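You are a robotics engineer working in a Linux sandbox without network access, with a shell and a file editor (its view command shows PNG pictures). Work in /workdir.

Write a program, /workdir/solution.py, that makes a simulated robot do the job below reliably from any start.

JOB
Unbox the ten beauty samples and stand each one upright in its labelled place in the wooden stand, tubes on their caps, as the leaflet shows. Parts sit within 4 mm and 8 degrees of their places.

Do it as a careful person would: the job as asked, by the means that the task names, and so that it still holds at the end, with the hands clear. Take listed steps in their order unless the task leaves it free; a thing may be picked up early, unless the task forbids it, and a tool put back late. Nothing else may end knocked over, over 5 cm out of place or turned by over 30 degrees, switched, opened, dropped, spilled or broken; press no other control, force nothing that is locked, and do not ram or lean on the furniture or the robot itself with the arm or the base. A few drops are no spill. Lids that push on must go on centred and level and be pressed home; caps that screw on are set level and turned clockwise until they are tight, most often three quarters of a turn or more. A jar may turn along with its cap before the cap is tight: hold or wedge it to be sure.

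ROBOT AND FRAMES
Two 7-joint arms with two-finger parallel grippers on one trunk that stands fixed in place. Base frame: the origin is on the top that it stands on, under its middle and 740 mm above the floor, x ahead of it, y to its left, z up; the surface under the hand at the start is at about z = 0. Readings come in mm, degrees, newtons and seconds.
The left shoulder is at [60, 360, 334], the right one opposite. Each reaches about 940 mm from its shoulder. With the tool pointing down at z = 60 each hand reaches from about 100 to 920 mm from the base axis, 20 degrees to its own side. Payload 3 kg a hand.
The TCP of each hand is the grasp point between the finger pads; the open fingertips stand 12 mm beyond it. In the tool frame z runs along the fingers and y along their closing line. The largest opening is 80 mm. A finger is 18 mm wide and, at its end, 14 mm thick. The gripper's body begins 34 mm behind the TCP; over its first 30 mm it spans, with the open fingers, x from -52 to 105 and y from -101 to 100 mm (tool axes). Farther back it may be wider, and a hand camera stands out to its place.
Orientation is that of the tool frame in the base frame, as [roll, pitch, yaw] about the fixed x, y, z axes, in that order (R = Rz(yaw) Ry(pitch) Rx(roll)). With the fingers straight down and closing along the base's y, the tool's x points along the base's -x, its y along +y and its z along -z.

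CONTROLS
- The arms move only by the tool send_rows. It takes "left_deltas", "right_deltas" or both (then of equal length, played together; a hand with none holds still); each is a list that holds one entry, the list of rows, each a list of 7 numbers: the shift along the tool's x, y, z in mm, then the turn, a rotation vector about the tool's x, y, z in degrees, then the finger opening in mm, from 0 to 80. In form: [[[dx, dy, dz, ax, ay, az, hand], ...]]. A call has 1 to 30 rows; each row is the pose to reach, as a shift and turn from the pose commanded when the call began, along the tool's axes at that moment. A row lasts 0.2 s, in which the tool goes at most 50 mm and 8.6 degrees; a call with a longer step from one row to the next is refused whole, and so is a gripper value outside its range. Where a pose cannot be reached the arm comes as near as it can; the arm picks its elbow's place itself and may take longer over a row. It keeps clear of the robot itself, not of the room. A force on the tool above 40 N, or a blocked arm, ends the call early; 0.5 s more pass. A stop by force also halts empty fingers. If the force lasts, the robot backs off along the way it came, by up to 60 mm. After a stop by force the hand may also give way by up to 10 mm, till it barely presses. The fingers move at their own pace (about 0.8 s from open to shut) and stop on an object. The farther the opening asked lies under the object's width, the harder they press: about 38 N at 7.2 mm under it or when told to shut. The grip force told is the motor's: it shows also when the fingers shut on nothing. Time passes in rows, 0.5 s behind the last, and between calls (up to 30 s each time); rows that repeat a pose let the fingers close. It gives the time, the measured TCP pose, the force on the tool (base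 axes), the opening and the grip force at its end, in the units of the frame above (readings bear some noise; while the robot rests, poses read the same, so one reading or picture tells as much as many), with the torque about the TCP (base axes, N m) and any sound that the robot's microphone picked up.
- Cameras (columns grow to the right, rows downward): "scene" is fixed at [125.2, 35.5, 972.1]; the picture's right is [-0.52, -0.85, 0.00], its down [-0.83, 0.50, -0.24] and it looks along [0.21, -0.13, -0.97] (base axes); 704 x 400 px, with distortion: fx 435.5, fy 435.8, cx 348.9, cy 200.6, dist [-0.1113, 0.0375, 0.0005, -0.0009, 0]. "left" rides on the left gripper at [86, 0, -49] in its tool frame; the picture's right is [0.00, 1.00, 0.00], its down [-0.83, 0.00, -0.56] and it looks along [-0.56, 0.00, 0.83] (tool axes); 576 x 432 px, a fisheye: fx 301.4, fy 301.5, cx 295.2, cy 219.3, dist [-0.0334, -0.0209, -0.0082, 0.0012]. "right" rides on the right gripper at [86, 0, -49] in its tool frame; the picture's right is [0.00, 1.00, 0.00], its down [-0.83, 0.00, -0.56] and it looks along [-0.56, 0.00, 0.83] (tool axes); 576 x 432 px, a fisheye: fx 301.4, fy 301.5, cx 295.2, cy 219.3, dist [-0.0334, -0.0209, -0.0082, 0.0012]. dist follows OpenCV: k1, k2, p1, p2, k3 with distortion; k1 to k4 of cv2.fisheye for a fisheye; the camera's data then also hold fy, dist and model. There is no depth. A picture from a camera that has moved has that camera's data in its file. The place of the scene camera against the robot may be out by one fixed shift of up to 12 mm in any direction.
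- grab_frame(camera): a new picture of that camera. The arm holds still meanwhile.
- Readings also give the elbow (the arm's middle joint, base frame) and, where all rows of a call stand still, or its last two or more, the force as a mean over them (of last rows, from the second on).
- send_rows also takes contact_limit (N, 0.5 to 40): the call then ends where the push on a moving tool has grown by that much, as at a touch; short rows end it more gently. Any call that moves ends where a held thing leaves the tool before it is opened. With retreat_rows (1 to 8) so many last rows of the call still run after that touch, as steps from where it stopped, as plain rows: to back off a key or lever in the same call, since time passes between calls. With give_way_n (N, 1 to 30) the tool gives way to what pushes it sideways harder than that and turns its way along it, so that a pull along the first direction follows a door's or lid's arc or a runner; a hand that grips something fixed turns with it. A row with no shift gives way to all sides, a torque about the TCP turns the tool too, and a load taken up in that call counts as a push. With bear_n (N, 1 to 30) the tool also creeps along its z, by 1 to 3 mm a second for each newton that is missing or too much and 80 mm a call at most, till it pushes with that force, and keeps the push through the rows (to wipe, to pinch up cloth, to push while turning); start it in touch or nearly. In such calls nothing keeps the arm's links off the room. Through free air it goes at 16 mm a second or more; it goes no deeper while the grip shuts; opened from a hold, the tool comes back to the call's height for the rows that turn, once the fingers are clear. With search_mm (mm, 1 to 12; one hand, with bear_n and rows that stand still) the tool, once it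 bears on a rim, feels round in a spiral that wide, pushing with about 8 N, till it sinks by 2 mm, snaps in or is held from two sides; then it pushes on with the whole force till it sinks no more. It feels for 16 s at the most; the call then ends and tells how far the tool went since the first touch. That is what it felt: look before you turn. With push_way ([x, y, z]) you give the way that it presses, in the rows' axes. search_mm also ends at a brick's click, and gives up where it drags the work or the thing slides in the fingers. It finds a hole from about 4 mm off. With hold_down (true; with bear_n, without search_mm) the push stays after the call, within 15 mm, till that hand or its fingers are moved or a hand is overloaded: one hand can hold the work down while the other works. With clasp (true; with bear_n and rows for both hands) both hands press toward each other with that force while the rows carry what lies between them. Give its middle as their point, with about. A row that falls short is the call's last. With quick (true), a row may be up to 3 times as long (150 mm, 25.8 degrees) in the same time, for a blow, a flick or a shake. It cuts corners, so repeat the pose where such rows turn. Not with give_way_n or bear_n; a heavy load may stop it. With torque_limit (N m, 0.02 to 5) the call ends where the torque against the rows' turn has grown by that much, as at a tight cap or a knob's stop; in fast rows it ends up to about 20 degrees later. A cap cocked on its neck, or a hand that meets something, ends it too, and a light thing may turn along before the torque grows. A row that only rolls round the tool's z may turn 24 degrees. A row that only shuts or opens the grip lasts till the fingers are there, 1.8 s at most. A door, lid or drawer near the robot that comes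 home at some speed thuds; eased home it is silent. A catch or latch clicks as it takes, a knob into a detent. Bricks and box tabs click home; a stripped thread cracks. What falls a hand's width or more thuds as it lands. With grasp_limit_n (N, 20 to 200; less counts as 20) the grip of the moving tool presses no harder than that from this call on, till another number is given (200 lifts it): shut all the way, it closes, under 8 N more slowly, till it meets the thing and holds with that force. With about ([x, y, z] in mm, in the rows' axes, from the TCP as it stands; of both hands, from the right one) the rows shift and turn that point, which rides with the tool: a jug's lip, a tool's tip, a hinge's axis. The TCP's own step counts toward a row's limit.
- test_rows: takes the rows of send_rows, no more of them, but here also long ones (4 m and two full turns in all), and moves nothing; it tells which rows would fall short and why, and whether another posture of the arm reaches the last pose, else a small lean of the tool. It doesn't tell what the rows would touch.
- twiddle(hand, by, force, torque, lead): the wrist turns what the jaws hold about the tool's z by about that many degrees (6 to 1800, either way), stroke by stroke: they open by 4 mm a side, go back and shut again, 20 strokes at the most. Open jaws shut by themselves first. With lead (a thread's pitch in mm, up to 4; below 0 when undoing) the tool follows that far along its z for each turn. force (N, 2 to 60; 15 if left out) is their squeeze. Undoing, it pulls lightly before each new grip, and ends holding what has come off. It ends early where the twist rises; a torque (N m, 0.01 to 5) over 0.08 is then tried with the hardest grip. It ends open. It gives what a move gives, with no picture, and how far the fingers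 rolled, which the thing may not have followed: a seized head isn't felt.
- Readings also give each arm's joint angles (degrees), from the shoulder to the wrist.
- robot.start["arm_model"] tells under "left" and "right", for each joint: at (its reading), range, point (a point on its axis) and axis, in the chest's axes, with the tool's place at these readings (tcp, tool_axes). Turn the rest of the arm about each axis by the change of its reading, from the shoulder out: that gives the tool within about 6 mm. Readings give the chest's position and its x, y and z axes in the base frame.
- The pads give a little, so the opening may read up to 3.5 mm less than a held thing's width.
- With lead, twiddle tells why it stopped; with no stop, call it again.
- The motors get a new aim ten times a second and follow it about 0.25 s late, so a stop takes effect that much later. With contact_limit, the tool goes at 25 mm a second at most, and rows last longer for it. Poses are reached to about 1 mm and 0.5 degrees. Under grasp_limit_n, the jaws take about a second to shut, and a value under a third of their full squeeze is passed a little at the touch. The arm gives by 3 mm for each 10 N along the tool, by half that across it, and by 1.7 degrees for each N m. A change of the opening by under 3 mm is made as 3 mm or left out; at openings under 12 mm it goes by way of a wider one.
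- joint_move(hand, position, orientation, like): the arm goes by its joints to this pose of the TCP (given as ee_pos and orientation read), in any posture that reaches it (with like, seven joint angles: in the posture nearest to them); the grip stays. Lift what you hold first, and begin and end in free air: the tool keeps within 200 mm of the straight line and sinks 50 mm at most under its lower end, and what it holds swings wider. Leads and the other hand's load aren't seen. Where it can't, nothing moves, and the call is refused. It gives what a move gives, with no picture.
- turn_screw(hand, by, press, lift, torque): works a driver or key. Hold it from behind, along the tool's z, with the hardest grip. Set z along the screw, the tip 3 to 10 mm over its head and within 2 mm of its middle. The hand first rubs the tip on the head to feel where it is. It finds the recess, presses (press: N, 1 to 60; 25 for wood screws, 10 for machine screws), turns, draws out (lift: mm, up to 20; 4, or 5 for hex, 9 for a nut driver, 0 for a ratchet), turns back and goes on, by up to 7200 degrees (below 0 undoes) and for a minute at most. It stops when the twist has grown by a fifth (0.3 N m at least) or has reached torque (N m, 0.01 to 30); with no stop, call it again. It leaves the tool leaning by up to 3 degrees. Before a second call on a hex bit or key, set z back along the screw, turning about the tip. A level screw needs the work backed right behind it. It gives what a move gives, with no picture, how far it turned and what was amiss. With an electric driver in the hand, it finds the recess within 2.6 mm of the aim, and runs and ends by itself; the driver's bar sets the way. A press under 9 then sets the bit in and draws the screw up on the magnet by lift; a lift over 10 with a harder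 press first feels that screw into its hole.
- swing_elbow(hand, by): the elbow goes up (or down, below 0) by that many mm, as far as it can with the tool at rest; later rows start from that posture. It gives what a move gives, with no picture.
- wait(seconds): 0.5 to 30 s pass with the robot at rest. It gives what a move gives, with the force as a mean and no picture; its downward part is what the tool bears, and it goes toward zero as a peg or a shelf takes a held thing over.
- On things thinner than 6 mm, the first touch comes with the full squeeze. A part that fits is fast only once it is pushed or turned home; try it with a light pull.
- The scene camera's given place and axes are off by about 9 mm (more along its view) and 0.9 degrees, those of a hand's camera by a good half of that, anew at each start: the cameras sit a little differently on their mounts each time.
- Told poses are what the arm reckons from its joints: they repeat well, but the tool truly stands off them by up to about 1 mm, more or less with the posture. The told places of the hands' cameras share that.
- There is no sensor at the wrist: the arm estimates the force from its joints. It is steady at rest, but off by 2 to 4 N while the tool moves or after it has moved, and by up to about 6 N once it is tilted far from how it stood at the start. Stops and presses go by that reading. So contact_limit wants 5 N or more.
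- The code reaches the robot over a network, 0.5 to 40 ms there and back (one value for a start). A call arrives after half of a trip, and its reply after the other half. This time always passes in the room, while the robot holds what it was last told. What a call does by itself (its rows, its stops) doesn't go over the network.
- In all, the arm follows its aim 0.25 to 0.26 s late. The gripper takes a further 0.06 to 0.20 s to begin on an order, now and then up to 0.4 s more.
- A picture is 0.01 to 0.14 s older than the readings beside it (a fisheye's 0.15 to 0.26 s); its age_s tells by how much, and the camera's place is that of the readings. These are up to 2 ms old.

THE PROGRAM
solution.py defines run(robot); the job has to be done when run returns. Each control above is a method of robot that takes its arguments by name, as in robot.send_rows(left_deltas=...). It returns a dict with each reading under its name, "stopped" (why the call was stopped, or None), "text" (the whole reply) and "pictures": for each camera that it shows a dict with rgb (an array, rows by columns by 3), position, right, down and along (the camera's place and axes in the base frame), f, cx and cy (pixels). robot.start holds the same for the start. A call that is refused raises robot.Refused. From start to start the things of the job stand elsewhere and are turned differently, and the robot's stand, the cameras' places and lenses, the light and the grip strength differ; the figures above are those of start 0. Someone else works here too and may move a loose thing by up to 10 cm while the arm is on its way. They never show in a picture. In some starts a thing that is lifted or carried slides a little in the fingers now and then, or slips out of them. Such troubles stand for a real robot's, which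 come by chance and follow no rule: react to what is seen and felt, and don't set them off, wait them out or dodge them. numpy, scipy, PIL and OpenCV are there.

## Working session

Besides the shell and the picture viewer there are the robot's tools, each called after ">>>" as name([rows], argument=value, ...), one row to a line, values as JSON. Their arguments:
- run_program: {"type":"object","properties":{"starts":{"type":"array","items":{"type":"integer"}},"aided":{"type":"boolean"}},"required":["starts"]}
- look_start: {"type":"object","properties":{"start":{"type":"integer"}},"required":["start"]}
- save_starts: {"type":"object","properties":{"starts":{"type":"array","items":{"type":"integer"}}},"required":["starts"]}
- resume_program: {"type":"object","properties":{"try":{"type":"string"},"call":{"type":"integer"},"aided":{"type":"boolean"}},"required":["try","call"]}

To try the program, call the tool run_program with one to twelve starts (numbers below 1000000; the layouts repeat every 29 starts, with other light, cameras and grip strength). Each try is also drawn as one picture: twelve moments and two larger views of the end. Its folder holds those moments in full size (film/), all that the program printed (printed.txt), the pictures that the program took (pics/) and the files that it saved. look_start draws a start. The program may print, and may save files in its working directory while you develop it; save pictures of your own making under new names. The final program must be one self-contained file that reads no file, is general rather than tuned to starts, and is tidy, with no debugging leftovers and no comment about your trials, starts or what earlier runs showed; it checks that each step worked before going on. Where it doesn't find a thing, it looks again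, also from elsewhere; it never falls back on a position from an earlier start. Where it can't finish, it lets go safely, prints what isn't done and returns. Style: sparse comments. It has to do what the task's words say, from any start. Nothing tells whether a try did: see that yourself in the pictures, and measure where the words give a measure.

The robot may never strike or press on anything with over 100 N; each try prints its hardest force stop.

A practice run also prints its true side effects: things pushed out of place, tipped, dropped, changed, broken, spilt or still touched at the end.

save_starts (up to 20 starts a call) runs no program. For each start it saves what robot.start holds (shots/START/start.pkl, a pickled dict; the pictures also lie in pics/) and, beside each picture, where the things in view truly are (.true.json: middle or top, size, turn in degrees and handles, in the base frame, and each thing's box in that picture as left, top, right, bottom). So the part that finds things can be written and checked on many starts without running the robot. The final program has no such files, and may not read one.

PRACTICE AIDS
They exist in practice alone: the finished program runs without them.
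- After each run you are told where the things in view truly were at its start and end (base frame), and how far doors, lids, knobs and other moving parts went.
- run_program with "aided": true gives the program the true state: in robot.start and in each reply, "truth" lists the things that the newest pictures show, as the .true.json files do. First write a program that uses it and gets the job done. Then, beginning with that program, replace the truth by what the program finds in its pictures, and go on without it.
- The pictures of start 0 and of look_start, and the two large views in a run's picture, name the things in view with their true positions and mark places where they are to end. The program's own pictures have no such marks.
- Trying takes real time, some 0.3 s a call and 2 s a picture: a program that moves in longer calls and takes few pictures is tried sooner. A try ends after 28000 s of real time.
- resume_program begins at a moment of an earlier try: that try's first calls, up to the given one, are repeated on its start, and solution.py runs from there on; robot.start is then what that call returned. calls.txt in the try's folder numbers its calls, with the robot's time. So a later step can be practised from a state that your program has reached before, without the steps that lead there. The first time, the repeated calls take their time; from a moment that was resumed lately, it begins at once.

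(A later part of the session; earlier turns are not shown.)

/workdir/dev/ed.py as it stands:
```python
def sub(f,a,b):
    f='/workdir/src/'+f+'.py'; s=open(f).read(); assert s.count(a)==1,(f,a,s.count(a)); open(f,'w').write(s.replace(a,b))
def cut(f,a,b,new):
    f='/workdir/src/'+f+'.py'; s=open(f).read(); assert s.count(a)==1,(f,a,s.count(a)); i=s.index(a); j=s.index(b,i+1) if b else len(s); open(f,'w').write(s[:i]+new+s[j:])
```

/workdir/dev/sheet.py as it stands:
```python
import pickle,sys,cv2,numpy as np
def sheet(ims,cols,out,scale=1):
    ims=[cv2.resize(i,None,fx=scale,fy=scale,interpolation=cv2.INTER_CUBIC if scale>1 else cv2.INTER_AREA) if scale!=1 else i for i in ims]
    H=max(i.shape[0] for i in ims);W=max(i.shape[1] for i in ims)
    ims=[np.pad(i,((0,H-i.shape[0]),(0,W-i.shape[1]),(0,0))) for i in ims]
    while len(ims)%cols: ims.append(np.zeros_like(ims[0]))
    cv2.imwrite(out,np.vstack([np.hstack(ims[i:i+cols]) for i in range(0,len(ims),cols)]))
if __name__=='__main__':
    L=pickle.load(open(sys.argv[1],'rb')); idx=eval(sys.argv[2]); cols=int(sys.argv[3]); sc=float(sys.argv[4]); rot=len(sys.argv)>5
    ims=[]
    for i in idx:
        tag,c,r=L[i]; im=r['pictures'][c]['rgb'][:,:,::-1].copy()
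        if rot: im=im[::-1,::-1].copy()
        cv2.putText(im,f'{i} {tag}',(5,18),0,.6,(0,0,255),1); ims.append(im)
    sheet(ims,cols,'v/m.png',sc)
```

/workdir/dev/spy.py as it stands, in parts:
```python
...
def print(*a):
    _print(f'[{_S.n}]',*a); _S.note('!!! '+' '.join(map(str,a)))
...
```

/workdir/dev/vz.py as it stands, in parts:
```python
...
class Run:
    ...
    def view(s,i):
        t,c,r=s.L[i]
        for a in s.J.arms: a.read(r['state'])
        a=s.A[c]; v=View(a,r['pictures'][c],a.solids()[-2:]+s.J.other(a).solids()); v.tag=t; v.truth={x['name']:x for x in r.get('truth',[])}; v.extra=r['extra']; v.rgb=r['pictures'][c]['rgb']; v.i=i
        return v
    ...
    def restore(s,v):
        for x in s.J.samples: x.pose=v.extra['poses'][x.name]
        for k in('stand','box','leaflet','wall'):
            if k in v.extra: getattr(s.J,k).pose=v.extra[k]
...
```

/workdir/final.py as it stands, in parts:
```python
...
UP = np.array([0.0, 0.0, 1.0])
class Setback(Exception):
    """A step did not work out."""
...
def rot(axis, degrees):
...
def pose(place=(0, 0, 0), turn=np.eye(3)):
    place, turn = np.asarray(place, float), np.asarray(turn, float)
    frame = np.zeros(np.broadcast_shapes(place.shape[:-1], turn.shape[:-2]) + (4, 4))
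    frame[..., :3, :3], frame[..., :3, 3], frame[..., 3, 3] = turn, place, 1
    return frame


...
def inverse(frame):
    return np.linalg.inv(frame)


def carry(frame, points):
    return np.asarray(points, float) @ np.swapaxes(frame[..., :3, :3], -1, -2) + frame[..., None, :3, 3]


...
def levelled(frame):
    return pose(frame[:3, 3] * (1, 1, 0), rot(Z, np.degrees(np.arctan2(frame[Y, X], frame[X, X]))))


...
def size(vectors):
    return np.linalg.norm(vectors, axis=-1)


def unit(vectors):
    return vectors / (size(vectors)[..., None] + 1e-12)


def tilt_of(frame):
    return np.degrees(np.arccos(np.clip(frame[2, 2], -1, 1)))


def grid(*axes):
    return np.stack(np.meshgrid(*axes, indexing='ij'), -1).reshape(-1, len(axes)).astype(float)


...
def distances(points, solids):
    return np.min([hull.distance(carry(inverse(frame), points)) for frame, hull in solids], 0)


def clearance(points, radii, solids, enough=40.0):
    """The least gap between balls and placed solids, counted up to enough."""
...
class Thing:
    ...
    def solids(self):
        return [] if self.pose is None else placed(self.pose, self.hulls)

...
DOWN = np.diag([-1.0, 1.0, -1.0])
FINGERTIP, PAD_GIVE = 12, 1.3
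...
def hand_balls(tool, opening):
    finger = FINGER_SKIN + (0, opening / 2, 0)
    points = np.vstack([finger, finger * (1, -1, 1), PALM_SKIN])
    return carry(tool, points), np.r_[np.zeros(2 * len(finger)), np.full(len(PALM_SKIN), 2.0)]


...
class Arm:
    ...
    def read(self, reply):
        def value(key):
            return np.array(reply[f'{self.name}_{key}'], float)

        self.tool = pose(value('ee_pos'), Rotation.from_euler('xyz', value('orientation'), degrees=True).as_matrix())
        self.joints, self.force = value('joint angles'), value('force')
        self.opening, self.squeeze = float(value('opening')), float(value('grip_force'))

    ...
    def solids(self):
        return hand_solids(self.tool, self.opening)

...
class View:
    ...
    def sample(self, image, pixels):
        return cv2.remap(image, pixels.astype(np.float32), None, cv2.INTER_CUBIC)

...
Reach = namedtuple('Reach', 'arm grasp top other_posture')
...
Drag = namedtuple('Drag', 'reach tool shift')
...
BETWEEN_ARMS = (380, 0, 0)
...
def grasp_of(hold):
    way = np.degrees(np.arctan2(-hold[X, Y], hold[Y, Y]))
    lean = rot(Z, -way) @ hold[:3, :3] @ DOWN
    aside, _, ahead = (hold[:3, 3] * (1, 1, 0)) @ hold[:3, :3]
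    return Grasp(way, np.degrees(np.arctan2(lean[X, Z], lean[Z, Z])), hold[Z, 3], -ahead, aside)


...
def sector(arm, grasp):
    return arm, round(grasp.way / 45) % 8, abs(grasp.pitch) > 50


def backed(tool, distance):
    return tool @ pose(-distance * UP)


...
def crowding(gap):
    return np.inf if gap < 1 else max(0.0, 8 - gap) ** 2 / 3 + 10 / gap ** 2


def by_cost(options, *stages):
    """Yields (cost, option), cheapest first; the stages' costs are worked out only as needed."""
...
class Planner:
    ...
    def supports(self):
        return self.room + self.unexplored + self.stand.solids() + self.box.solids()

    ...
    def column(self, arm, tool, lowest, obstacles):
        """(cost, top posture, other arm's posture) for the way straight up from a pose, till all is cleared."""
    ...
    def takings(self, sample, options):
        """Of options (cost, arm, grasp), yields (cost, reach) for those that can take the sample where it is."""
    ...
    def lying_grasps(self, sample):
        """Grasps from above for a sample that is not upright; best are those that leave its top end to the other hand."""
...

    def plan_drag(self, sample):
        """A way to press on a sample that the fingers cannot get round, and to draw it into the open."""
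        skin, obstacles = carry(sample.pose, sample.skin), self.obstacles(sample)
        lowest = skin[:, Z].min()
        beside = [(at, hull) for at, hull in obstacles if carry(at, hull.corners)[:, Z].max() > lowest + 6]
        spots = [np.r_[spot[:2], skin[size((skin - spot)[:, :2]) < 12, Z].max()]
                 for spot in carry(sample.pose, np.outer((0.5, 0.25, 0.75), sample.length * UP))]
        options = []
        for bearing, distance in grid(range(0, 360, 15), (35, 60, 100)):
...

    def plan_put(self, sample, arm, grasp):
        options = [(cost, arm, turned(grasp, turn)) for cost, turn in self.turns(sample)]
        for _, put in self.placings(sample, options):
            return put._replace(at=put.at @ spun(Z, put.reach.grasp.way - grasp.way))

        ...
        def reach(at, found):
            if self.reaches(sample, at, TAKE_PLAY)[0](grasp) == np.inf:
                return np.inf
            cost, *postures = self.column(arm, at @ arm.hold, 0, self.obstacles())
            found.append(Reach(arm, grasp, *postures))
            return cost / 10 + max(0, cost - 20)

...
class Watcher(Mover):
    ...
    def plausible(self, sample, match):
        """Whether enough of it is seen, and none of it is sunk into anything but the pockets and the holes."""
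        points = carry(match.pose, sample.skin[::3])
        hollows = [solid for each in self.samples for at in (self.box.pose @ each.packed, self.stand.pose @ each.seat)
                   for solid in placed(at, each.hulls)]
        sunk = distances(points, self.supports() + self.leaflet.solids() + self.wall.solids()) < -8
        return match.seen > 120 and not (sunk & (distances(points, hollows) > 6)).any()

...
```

View /workdir/v/a.png

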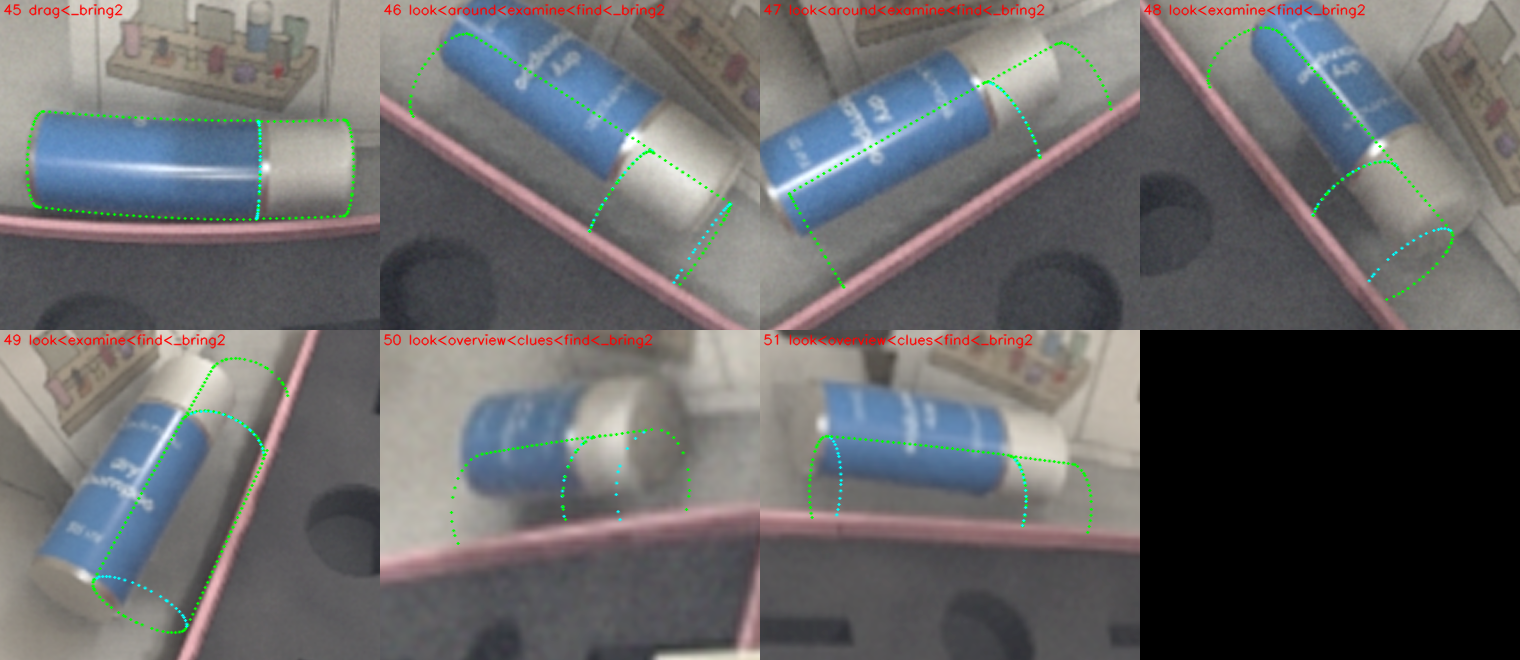

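```bash
cd /workdir; cat > dev/e26.py <<'E'
from ed import *
sub('g_watch','''        sunk = distances(points, self.supports() + self.leaflet.solids() + self.wall.solids()) < -8
''','''        sunk = (distances(points, self.supports()) < -8) | (distances(points, self.leaflet.solids() + self.wall.solids()) < -25)
''')
cut('e_plan','    def plan_drag(','    def plan_put(','''    def shifts(self, sample, obstacles):
        """(cost, shift) for the ways in which a lying sample can slide; best are those that leave room to grip it."""
        skin, middle = carry(sample.pose, sample.skin), sample.middle(sample.pose)
        beside = [(at, hull) for at, hull in obstacles if carry(at, hull.corners)[:, Z].max() > skin[:, Z].min() + 6]
        heading = np.degrees(np.arctan2(sample.pose[Y, Z], sample.pose[X, Z]))
        width = np.ptp(skin @ rot(Z, heading)[:, Y])
        hands = [hand_balls(pose(middle + 8 * UP, rot(Z, heading + turn) @ DOWN), min(width + 12, 80)) for turn in (0, 180)]
        for bearing, distance in grid(range(0, 360, 15), (35, 60, 100, 150, 200)):
            shift = levelled(self.stand.pose)[:3, :3] @ rot(Z, bearing) @ (distance, 0, 0)
            gaps = [clearance(skin + share * shift, 0, beside, 25) for share in np.linspace(0, 1, 9)]
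            if min(gaps) > min(gaps[0], 2) - 3:
                cramped = min(20, *(crowding(clearance(points + shift, radii, obstacles, 8)) for points, radii in hands))
                yield cramped + (25 - gaps[-1]) / 2 + distance / 15 + size(middle + shift - BETWEEN_ARMS) / 60, shift

    def plan_drag(self, sample):
        """A way to press on a sample that the fingers cannot get round, and to draw it into the open."""
        skin, obstacles = carry(sample.pose, sample.skin), self.obstacles(sample)
        across = unit(np.cross(sample.pose[:3, Z], UP))

        def room(tool):
            return crowding(clearance(*hand_balls(tool, 0), obstacles, 10) - 1.5) / 3

        presses = []
        for along, aside, turn, lean in grid((0.5, 0.25, 0.75), (0, -5, 5), range(0, 360, 30), (0, -8, 8, -16, 16, -30, 30)):
            spot = carry(sample.pose, [along * sample.length * UP])[0]
            spot[Z] = skin[size((skin - spot)[:, :2]) < 14, Z].max()
            tool = backed(pose(spot + aside * across, rot(Z, turn) @ rot(Y, lean) @ DOWN), FINGERTIP)
            presses.append((room(tool) + abs(lean) / 6 + abs(aside) + 12 * abs(along - 0.5), tool))
        options = [(cost + extra, (tool, shift, [])) for cost, shift in self.shifts(sample, obstacles)
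                   for extra, tool in presses if extra < np.inf]

        def room_after(share):
            return lambda tool, shift, _: room(pose(share * shift) @ tool) / 2

        def posture(tool, shift, found):
            grasp = grasp_of(inverse(sample.pose) @ tool)
            for arm in self.arms:
                cost, *postures = self.column(arm, tool, skin[:, Z].min(), obstacles)
                cost += self.column(arm, pose(shift) @ tool, skin[:, Z].min(), obstacles)[0]
                found.append((cost + 10 * sample.failures[sector(arm, grasp)], Drag(Reach(arm, grasp, *postures), tool, shift)))
            found.sort(key=lambda pair: pair[0])
            return found[0][0] / 2

        for _, (*_, found) in by_cost(options, *map(room_after, (1, 0.5, 0.25, 0.75)), posture):
            return found[0][1]
        raise Setback(f'no way to get at the {sample.name}')

''')
E
cd dev; ./py e26.py; cd ..
cat > dev/t44.py <<'E'
from vz import *
import re,glob
for f in sorted(glob.glob('runs/02[2-9]_start*/trace.txt')):
    L=open(f).read().split('\n'); last=0; hits=[]
    for l in L:
        m=re.match(r'(\d+) ',l)
        if m: last=int(m.group(1))
        m=re.match(r'  == plan_take (.*) -> None',l)
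        if m: hits.append((last,m.group(1)))
    if not hits: continue
    name=f.split('/')[1]; R=Run(name); J=R.J; done=Counter()
    for call,nm in hits:
        done[nm]+=1
        if done[nm]>2: continue
        x=[s for s in J.samples if s.name.startswith(nm[:12])][0]
        i=min(i for i,(t,c,r) in enumerate(R.L) if r['call']>call); v=R.view(i); R.restore(v)
        if x.pose is None: x.pose=v.extra['last'][x.name]
        t=time.time()
        try:
            d=J.plan_drag(x); out=f'{d.reach.arm.name} lean {180-tilt_of(d.tool):.0f} {d.tool[:3,3]} shift {d.shift}'
            t=time.time()-t; p=x.pose; x.pose=pose(d.shift)@p; out+=' takeable '+str(next(J.takings(x,J.lying_grasps(x)),None) is not None); x.pose=p
        except Setback as e: out=str(e); t=time.time()-t
        print(name,call,nm,x.middle(x.pose).round(),round(tilt_of(x.pose)),'box',J.box.pose[:2,3].round(),out,f'{t:.1f}s',flush=True)
E
dev/py dev/t44.py
```

```text
024_start248 226 mask tube [196. 147.  10.] 98 box [355. 125.] right lean 0 [196.49 146.98  34.93] shift [-29.97 -51.98   0.  ] takeable True 3.3s
024_start252 341 scent vial [448. 329.  10.] 91 box [356. 174.] left lean 0 [448.3  328.58  30.59] shift [-17.51  30.31   0.  ] takeable True 1.1s
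024_start252 354 scent vial [450. 330.  10.] 90 box [356. 174.] left lean 0 [449.87 329.87  30.14] shift [-17.51  30.31   0.  ] takeable True 1.3s
024_start258 767 nail polish [420.   3.  15.] 91 box [305. 225.] no way to get at the nail polish 0.8s
024_start258 776 nail polish [419.   3.  15.] 90 box [305. 225.] no way to get at the nail polish 0.8s
025_start266 168 shampoo can [453. 123.  16.] 88 box [305. 125.] left lean 0 [453.34 123.43  45.37] shift [ -0.09 200.     0.  ] takeable True 0.8s
025_start266 201 shampoo can [461.  90.  15.] 88 box [305. 125.] right lean 16 [458.39  91.42  44.47] shift [ -0.09 200.     0.  ] takeable True 0.9s
025_start266 499 lipstick [338. -32.   9.] 90 box [305. 125.] left lean 16 [337.95 -34.05  30.44] shift [-33.79  -9.13   0.  ] takeable False 0.8s
025_start266 512 lipstick [338. -32.   9.] 90 box [305. 125.] left lean 16 [338.32 -33.9   30.81] shift [-33.79  -9.13   0.  ] takeable False 0.8s
```

```bash
cd /workdir; sed -i 's/(0, -5, 5), range(0, 360, 30), (0, -8, 8/(0, -5, 5), range(0, 360, 15), (0, -8, 8/' src/e_plan.py; dev/py dev/t44.py | tail -6; cat src/d_vision.py
```

```text
024_start258 767 nail polish [420.   3.  15.] 91 box [305. 225.] right lean 0 [419.59  20.45  41.21] shift [ 9.   33.82  0.  ] takeable False 1.2s
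024_start258 776 nail polish [419.   3.  15.] 90 box [305. 225.] right lean 0 [419.29  20.48  41.1 ] shift [ 9.   33.82  0.  ] takeable False 1.2s
025_start266 168 shampoo can [453. 123.  16.] 88 box [305. 125.] left lean 0 [453.34 123.43  45.37] shift [ -0.09 200.     0.  ] takeable True 1.3s
025_start266 201 shampoo can [461.  90.  15.] 88 box [305. 125.] right lean 16 [458.39  91.42  44.47] shift [ -0.09 200.     0.  ] takeable True 1.2s
025_start266 499 lipstick [338. -32.   9.] 90 box [305. 125.] left lean 16 [337.95 -34.05  30.44] shift [-33.79  -9.13   0.  ] takeable False 1.2s
025_start266 512 lipstick [338. -32.   9.] 90 box [305. 125.] left lean 16 [338.32 -33.9   30.81] shift [-33.79  -9.13   0.  ] takeable False 1.2s


# ---------------------------------------------------------------- fitting shapes to pictures

Outline = namedtuple('Outline', 'points along outward contour colours')
Patch = namedtuple('Patch', 'points colours')
Match = namedtuple('Match', 'steps edges colour spill seen pose', defaults=(None,))
DIRECTIONS = 8

# A tint is (log red/green, log blue/green); light is the log of the brightness against the table's.
Colour = namedtuple('Colour', 'pale full tolerance darkest brightest')
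COLOURS = {
    'cream': Colour((0.02, -0.06), (0.05, -0.13), 0.045, -1.1, 0.3),
    'blue': Colour((-0.13, 0.19), (-0.45, 0.42), 0.08, -2, 0.3),
    'pink': Colour((0.24, 0.03), (0.3, 0.12), 0.08, -1.3, 0.5),
    'rose': Colour((0.14, 0.06), (0.3, 0.07), 0.07, -1.3, 0.5),
    'orange': Colour((0.28, -0.06), (0.62, -0.3), 0.11, -1.5, 0.4),
    'red': Colour((0.38, 0.08), (1.0, 0.2), 0.12, -2, 0.2),
    'gold': Colour((0.07, -0.11), (0.22, -0.4), 0.09, -1.5, 0.8),
    'yellow': Colour((0.08, -0.19), (0.12, -0.45), 0.07, -1.6, 0.5),
    'mint': Colour((-0.14, -0.09), (-0.27, -0.1), 0.07, -1.2, 0.5),
    'purple': Colour((0.09, 0.24), (0.19, 0.46), 0.07, -1.6, 0.3),
    'wood': Colour((0.08, -0.1), (0.13, -0.18), 0.05, -1.1, 0.2),
    'white': Colour((0, 0), (0, 0.02), 0.07, -0.9, 2),
    'bright': Colour((0, 0), (0, 0.02), 0.08, 0.35, 2),
    'dark': Colour((-0.02, 0.08), (-0.04, 0.12), 0.06, -2, -0.5),
    'black': Colour((0, 0.04), (0, 0.1), 0.09, -3, -0.6),
}


def spread_along(edges, spacing):
    """Points at even spacing on a set of edges, and the edge that each lies on."""
    ends = np.cumsum(size(edges[:, 1] - edges[:, 0]))
    at = np.arange(spacing / 2, ends[-1], spacing)
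    index = np.searchsorted(ends, at)
    return edges[index, 1] - unit(edges[index, 1] - edges[index, 0]) * (ends[index] - at)[:, None], index


def outline_of(thing, eye, spacing):
    """The thing's edges as seen from the eye, all in its own frame; outward leads away from the named colour."""
    parts = []
    for hull in thing.hulls:
        edges, contour = hull.seen_edges(eye)
        points, index = spread_along(edges, spacing)
        along = unit(edges[index, 1] - edges[index, 0])
        outward = unit(np.cross(along, points - eye))
        outward *= np.sign((outward * (points - hull.middle)).sum(1))[:, None]
        parts.append((points, along, outward, contour[index], np.full(len(points), hull.colour)))
    for colour, edges, outward in thing.marks:
        points, index = spread_along(edges, spacing / 2)
        parts.append((points, unit(edges[index, 1] - edges[index, 0]), outward[index],
                      np.ones(len(points), bool), np.full(len(points), colour)))
    return Outline(*map(np.concatenate, zip(*parts)))


def mean(values):
    return values.sum(-1) / max(values.shape[-1], 1)


def chosen(record, kept):
    return type(record)(*(field[kept] for field in record))


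def tint_and_light(image):
    logs = np.log(image + 6)
    return logs[..., ::2] - logs[..., 1:2], logs.mean(-1)


def grey_of(image):
    """The tint and light of the bright grey parts of a picture of the table."""
    tint, light = tint_and_light(image[20:300:3, 60:-60:3])
    bright = tint[light > np.percentile(light, 60)]
    warmth = bright[:, 0] - bright[:, 1]
    return np.median(bright[warmth <= np.percentile(warmth, 40)], 0), np.percentile(light, 80)


class View:
    """A picture of a hand's camera, with the things that stood in front of others when it was taken."""

    def __init__(self, arm, picture, blockers):
        self.arm, self.tool, self.opening, self.blockers = arm, arm.tool, arm.opening, blockers
        self.focal, self.centre = np.array([picture['f'], picture['fy']]), np.array([picture['cx'], picture['cy']])
        self.warp = np.r_[picture['dist'][::-1], 1]
        image = cv2.GaussianBlur(picture['rgb'].astype(np.float32), (0, 0), 0.7)
        self.last_pixel = np.array(image.shape[1::-1]) - 1
        arm.grey = arm.grey or grey_of(image)
        self.tint, self.light = (np.float32(found - grey) for found, grey in zip(tint_and_light(image), arm.grey))
        # Brightness and two colour differences, weighted so that shadows count for less than colours.
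        self.mixed = image @ np.float32([[0.33, 0.9, 0.45], [0.33, -0.9, 0.45], [0.33, 0, -0.9]])
        self.grain = np.median(size(self.mixed - cv2.GaussianBlur(self.mixed, (0, 0), 1.5))[60:300, 100:-100])
        self.shares = {}

    @property
    def camera(self):
        return self.tool @ self.arm.mount

    def project(self, points):
        """Pixels of points in the camera's frame."""
        aside = np.hypot(points[..., X], points[..., Y]) + 1e-6
        angle = np.minimum(np.arctan2(aside, points[..., Z]), 1.3)
        return points[..., :2] * (angle * np.polyval(self.warp, angle ** 2) / aside)[..., None] * self.focal + self.centre

    def shows(self, pixels, border=5):
        return ((pixels > border) & (pixels < self.last_pixel - border)).all(-1) & (size(pixels - self.centre) < 288 - border)

    def index(self, pixels):
        whole = np.clip(pixels + 0.5, 0, self.last_pixel).astype(int)
        return whole[..., 1], whole[..., 0]

    def sample(self, image, pixels):
        return cv2.remap(image, pixels.astype(np.float32), None, cv2.INTER_CUBIC)

    @cached_property
    def fine_detail(self):
        return abs(cv2.GaussianBlur(self.light, (0, 0), 0.8) - cv2.GaussianBlur(self.light, (0, 0), 2.5))

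    def firmness(self, slope, brightness):
        """0 to 1: how far a slope stands out from the grain and from soft shading."""
        return slope ** 2 / (slope ** 2 + (0.9 * self.grain + 0.012 * brightness) ** 2 + 0.1)

    @cached_property
    def edge_distances(self):
        """For each direction, the distance of every pixel from the nearest edge across that direction."""
        smooth = cv2.GaussianBlur(self.mixed, (0, 0), 0.8)
        slopes = np.stack([cv2.Sobel(smooth, -1, *order, scale=1 / 8) for order in ((1, 0), (0, 1))], -1)
        slope = np.take_along_axis(slopes, size(slopes).argmax(2)[..., None, None], 2)[:, :, 0]
        scaled = (slope * 40 / (0.5 * self.grain + 0.012 * smooth[..., :1] + 0.25)).clip(-9000, 9000).astype(np.int16)
        edges = cv2.Canny(scaled[..., 0].copy(), scaled[..., 1].copy(), 35, 70, L2gradient=True) > 0
        direction = np.arctan2(slope[..., 1], slope[..., 0]) / np.pi * DIRECTIONS
        blanks = [np.uint8(~edges | (abs((direction - k + 4) % DIRECTIONS - 4) > 1)) for k in range(DIRECTIONS)]
        return np.float16([cv2.distanceTransform(blank, cv2.DIST_L2, 3).clip(0, 99) for blank in blanks])

    def nearness(self, pixels, across, slack):
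        """0 to 1: how near the pixels are to edges across those directions."""
        direction = np.round(np.arctan2(across[..., 1], across[..., 0]) / np.pi * DIRECTIONS).astype(int) % DIRECTIONS
        return np.exp(-(np.float32(self.edge_distances[(direction, *self.index(pixels))]) / slack) ** 2)

    def likeness(self, colours, pixels):
        """0 to 1: how well the pixels (last axis: one for each of the colours) show them."""
        found = np.zeros(pixels.shape[:-1], np.float32)
        for colour in set(colours):
            found[..., colours == colour] = self.share(colour)[self.index(pixels[..., colours == colour, :])]
        return found

    def share(self, name):
        if name not in self.shares:
            colour = COLOURS[name]
            way = np.subtract(colour.full, colour.pale, dtype=np.float32)
            tint = self.tint - np.float32(colour.pale)
            off = size(tint - (tint @ way / (way @ way)).clip(0, 1)[..., None] * way) / colour.tolerance
            beyond = (self.light - self.light.clip(colour.darkest, colour.brightest)) / 0.2
            self.shares[name] = np.exp(-off ** 2 - beyond ** 2).astype(np.float16)
        return self.shares[name]


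class Sighting:
    """A thing in a view; frame(steps) gives its pose in the camera's frame for the unknown steps."""

    def __init__(self, view, thing, frame, scenery):
        self.view, self.thing, self.frame = view, thing, frame
        self.blockers = [(at, hull) for at, hull in view.blockers + scenery if hull not in thing.hulls]

    def pixels(self, points, steps):
        return self.view.project(carry(self.frame(steps), points))

    def visible(self, points, steps):
        frame = self.frame(steps)
        kept = self.view.shows(self.pixels(points, steps)) & ~hidden(inverse(frame)[:3, 3], points, placed(pose(), self.thing.hulls))
        camera = self.view.camera
        kept[kept] = ~hidden(camera[:3, 3], carry(camera @ frame, points[kept]), self.blockers)
        return kept

    def outline(self, steps, count):
        """About that many points of the visible outline, and the picture's directions across it."""
        eye = inverse(self.frame(steps))[:3, 3]
        outline = outline_of(self.thing, eye, max(self.thing.girth / count, size(eye) / 200))
        outline = chosen(outline, self.visible(outline.points, steps))
        here, along, outward = (self.pixels(outline.points + 0.1 * shift, steps) for shift in (0, outline.along, outline.outward))
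        across = unit((along - here)[:, ::-1] * (1, -1))
        return outline, across * np.sign((across * (outward - here)).sum(1))[:, None]

    def patches(self, steps, count):
        """Points well inside the thing's parts, and points just outside them, with the parts' colours."""
        eye = inverse(self.frame(steps))[:3, 3]
        inner = []
        for hull in self.thing.hulls:
            points, normals = hull.skin(self.thing.girth / 70)
            kept = (normals * unit(eye - points)).sum(1) > 0.15
            inner.append((points[kept], np.full(kept.sum(), hull.colour)))
        inner = Patch(*map(np.concatenate, zip(*inner)))
        inner = chosen(inner, self.visible(inner.points, steps))
        outline = self.outline(steps, count)[0]
        outer = Patch(outline.points + outline.outward * self.thing.girth / 90, outline.colours)
        clear = ~hidden(eye, eye + 2 * (outer.points - eye), placed(pose(), self.thing.hulls))
        return chosen(inner, slice(None, None, len(inner.points) // count + 1)), chosen(outer, clear & outline.contour)

    def rough_scores(self, steps, trials, slack):
        """How well the picture bears out each of the trials near steps, and the weight of that."""
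        outline, across = self.outline(steps, 70)
        inner, outer = self.patches(steps, 50)
        if len(across) < 6 or len(inner.points) < 3:
            return 0, 0
        frames = self.frame(trials)
        edge, inside, outside = (self.view.project(carry(frames, part.points)) for part in (outline, inner, outer))
        near = self.view.nearness(edge, across, slack)
        colour = (self.view.likeness(inner.colours, inside) * self.view.shows(inside)).mean(1)
        spill = mean(self.view.likeness(outer.colours, outside))
        return np.average(near, 1, 0.4 + 0.6 * outline.contour) + colour * (1 - 0.7 * spill), len(across)

    def edges_across(self, steps, reach):
        """For points of the outline: pixels moved per unknown, and the offsets and weights of the edges nearby."""
        outline, across = self.outline(steps, 240)
        if len(across) < 4:
            return np.zeros((0, len(steps))), np.zeros((0, 3)), np.zeros((0, 3)), outline
        here = self.pixels(outline.points, steps)
        moved = self.pixels(outline.points, steps + 0.01 * np.eye(len(steps)))
        rates = ((moved - here) * across).sum(-1).T / 0.01
        offsets = np.arange(-reach - 3, reach + 3.1, 0.5)
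        line = here[:, None] + offsets[:, None] * across[:, None]
        beside = across[:, None, ::-1] * (1, -1)
        profile = sum(self.view.sample(self.view.mixed, line + shift * beside) for shift in (-1.5, 0, 1.5)) / 3
        slope = size(profile[:, 6:-4] - profile[:, 4:-6])
        before, peak, after = slope[:, :-2], slope[:, 1:-1], slope[:, 2:]
        offsets = offsets[6:-6] + 0.25 * ((after - before) / (2 * peak - before - after + 1e-6)).clip(-1, 1)
        weights = (peak >= before) * (peak > after) * self.view.firmness(peak, profile[:, 6:-6, 0])
        weights *= (peak / (peak.max(1, keepdims=True) + 1e-6)) ** 0.3
        # Print makes thin lines; a true edge parts two areas, with the thing's colour on the inner side.
        weights *= (size(profile[:, 12:] - profile[:, :-12]) / (2 * peak + 1e-6)).clip(0.25, 1)
        weights *= 0.4 + 0.6 * self.view.likeness(outline.colours, line[:, 1:-11].swapaxes(0, 1)).T
        best = np.argsort(-weights, 1)[:, :3]
        return rates, np.take_along_axis(offsets, best, 1), np.take_along_axis(weights, best, 1), outline


class Fit:
    """Finds the steps that bring the sightings onto their pictures; spread is how far off each may be."""

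    def __init__(self, sightings, spread):
        self.sightings, self.spread = sightings, np.asarray(spread, float) + 1e-3
        self.random = np.random.default_rng(0)

    def rough(self, start, scatter=None, rounds=4, count=300):
        """(score, steps) by ever narrower random trials."""
        steps, shape = np.array(start, float), np.diag(self.spread if scatter is None else scatter)
        for slack in np.geomspace(6, 2, rounds):
            trials = steps + np.r_[np.zeros((1, len(steps))), self.random.normal(size=(count, len(steps)))] @ shape
            scores, weights = zip(*(sighting.rough_scores(steps, trials, slack) for sighting in self.sightings))
            if not sum(weights):
                return 0, steps
            scores = sum(score * weight for score, weight in zip(scores, weights)) / sum(weights)
            scores = scores - 0.02 * np.log1p(size(trials / self.spread) ** 2)
            order = np.argsort(-scores)[:count // 20]
            steps = trials[order[0]]
            shape = np.linalg.cholesky(np.cov(trials[order].T) + 0.1 * shape.T @ shape + 1e-9 * np.eye(len(steps))).T
        return scores[order[0]], steps

    def fine(self, steps, reaches=(4, 3, 2.5)):
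        """Settles the outlines on the edges nearby."""
        for reach in reaches:
            found = [sighting.edges_across(steps, reach) for sighting in self.sightings]
            rates, offsets, weights = (np.concatenate(parts) for parts in list(zip(*found))[:3])
            contour = np.concatenate([part[3].contour[:len(part[0])] for part in found])
            change = np.zeros(len(steps))
            for slack in np.geomspace(reach / 1.7, reach / 4, 8):
                misses = offsets - (rates @ change)[:, None]
                pulls = weights * np.exp(-0.5 * (misses / slack) ** 2)
                shares = pulls / (pulls.sum(1, keepdims=True) + 0.15) * (0.5 + 0.5 * contour)[:, None] * 0.25 / slack ** 2
                prior = 1 / self.spread ** 2
                information = rates.T * shares.sum(1) @ rates + np.diag(prior)
                change += np.linalg.solve(information, rates.T @ (shares * misses).sum(1) - prior * (steps + change))
            steps = steps + change
        near = np.minimum(2 * (weights * np.exp(-0.5 * misses ** 2)).max(1, initial=0), 1)
        likeness = [[sighting.view.likeness(patch.colours, sighting.pixels(patch.points, steps))
                     for patch in sighting.patches(steps, 80)] for sighting in self.sightings]
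        colour, spill = (mean(np.concatenate(part)) for part in zip(*likeness))
        return Match(steps, max(mean(near[contour]), mean(near)), colour, spill, contour.sum())
```

```bash
cd /workdir; cat dev/build.sh; sh dev/build.sh; cat > dev/lint.py <<'E'
import ast,re,collections
src=open('/workdir/final.py').read(); T=ast.parse(src)
loads=collections.Counter()
for n in ast.walk(T):
    if isinstance(n,ast.Name) and isinstance(n.ctx,ast.Load): loads[n.id]+=1
    if isinstance(n,ast.Attribute) and isinstance(n.ctx,ast.Load): loads[n.attr]+=1
for n in ast.walk(T):
    if isinstance(n,(ast.FunctionDef,ast.ClassDef)) and not loads[n.name] and not n.name.startswith('__'): print('unused def',n.name)
    if isinstance(n,ast.Attribute) and isinstance(n.ctx,ast.Store) and not loads[n.attr]: print('unused attr',n.attr)
    if isinstance(n,ast.alias) and not loads[(n.asname or n.name)]: print('unused import',n.name)
    if isinstance(n,ast.FunctionDef):
        l={m.id for m in ast.walk(n) if isinstance(m,ast.Name) and isinstance(m.ctx,ast.Load)}
        for m in ast.walk(n):
            if isinstance(m,ast.Name) and isinstance(m.ctx,ast.Store) and m.id not in l and m.id!='_': print('unused local',n.name,m.id)
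        for a in n.args.args:
            if a.arg not in l and a.arg not in('self','_'): print('unused arg',n.name,a.arg)
for n in T.body:
    if isinstance(n,ast.Assign):
        for m in ast.walk(n):
            if isinstance(m,ast.Name) and isinstance(m.ctx,ast.Store) and not loads[m.id]: print('unused global',m.id)
L=src.split('\n'); print(len(L),'lines; >120:',sum(len(l)>120 for l in L),'>130:',sum(len(l)>130 for l in L))
for i,l in enumerate(L):
    if len(l)>120: print(i+1,len(l),l.strip()[:70])
E
dev/py dev/lint.py
```

```text
cd /workdir; cat src/*.py > final.py; cat final.py dev/spy.py > solution.py; echo "INJECT.update($1)" >> solution.py; python3 -c "import solution"
unused local lookouts found
unused arg room at
unused local posture found
unused arg posture found
unused attr force
unused attr squeeze
unused global BOX_HALF
2036 lines; >120: 34 >130: 3
325 121 Sample('serum carton', [block((-10, 10), (-15.8, 15.8), (0, 75), 'whit
662 122 return points[..., :2] * (angle * np.polyval(self.warp, angle ** 2) / 
665 126 return ((pixels > border) & (pixels < self.last_pixel - border)).all(-
729 133 kept = self.view.shows(self.pixels(points, steps)) & ~hidden(inverse(f
739 130 here, along, outward = (self.pixels(outline.points + 0.1 * shift, step
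827 122 shares = pulls / (pulls.sum(1, keepdims=True) + 0.15) * (0.5 + 0.5 * c
958 128 return [solid for thing in [self.leaflet, self.wall] + self.samples if
967 126 gaps = [min(clearance(*arm.balls(joints, 80), self.room), clearance(ar
993 126 return np.array([clearance(points[::2], radii[::2], obstacles), self.g
1096 126 for cost, (arm, grasp) in by_cost(options, lambda arm, grasp: room(gra
1114 122 """Grasps from above for a sample that is not upright; best are those 
1133 130 for x, y, slope, bearing, roll in grid((340, 420, 500), (-70, 0, 70), 
1169 124 return crowding(clearance(*hand_balls(hold_of(taken), opening_for(samp
1197 124 hands = [hand_balls(pose(middle + 8 * UP, rot(Z, heading + turn) @ DOW
1202 121 cramped = min(20, *(crowding(clearance(points + shift, radii, obstacle
1214 125 for along, aside, turn, lean in grid((0.5, 0.25, 0.75), (0, -5, 5), ra
1230 128 found.append((cost + 10 * sample.failures[sector(arm, grasp)], Drag(Re
1251 134 for places, solids in ((carry(self.box.pose, FOAM_SPOTS), neighbours),
1260 125 options += [(cost + lean / 10 + extra + self.random.uniform(0, restles
1293 122 gap = min(clearance(*arm.balls(joints, 80, arm.load()), obstacles), se
1306 128 bearings = [(abs(abs(swerve) - 30) / 10, closing + side + swerve) for 
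1496 123 things = [thing for thing in [self.stand, self.box] + self.samples if 
1506 132 sighting, toward = Sighting(view, sample, lambda _: frame, self.scener
1561 122 """Poses of any attitude near the place in which all pictures show the
1574 130 edge, along, inside = (view.project(carry(inverse(view.camera) @ poses
1576 123 total += np.sqrt(colour) * (0.2 + view.nearness(edge, (along - edge)[.
1579 124 poses = pose(self.random.choice(cells, 20000, p=odds / odds.sum()), Ro
1582 124 trials = poses[:, None] @ from_step(self.random.normal(0, scatter, (40
1595 124 fit = Fit([sighting(view) for view in views if view.arm is arm], (4, 4
1615 121 shades = np.array([image[view.index(at)] * view.shows(at) for image, v
1675 128 sunk = (distances(points, self.supports()) < -8) | (distances(points, 
1691 122 flat = self.fit(sample, views, at_rest(sample, best, self.onto_top(sam
1787 124 best = max(gripped or matches, key=lambda each: merit(each) - min(apar
2031 121 print(f'Not in their places: {", ".join(left_over)}.' if left_over els
```

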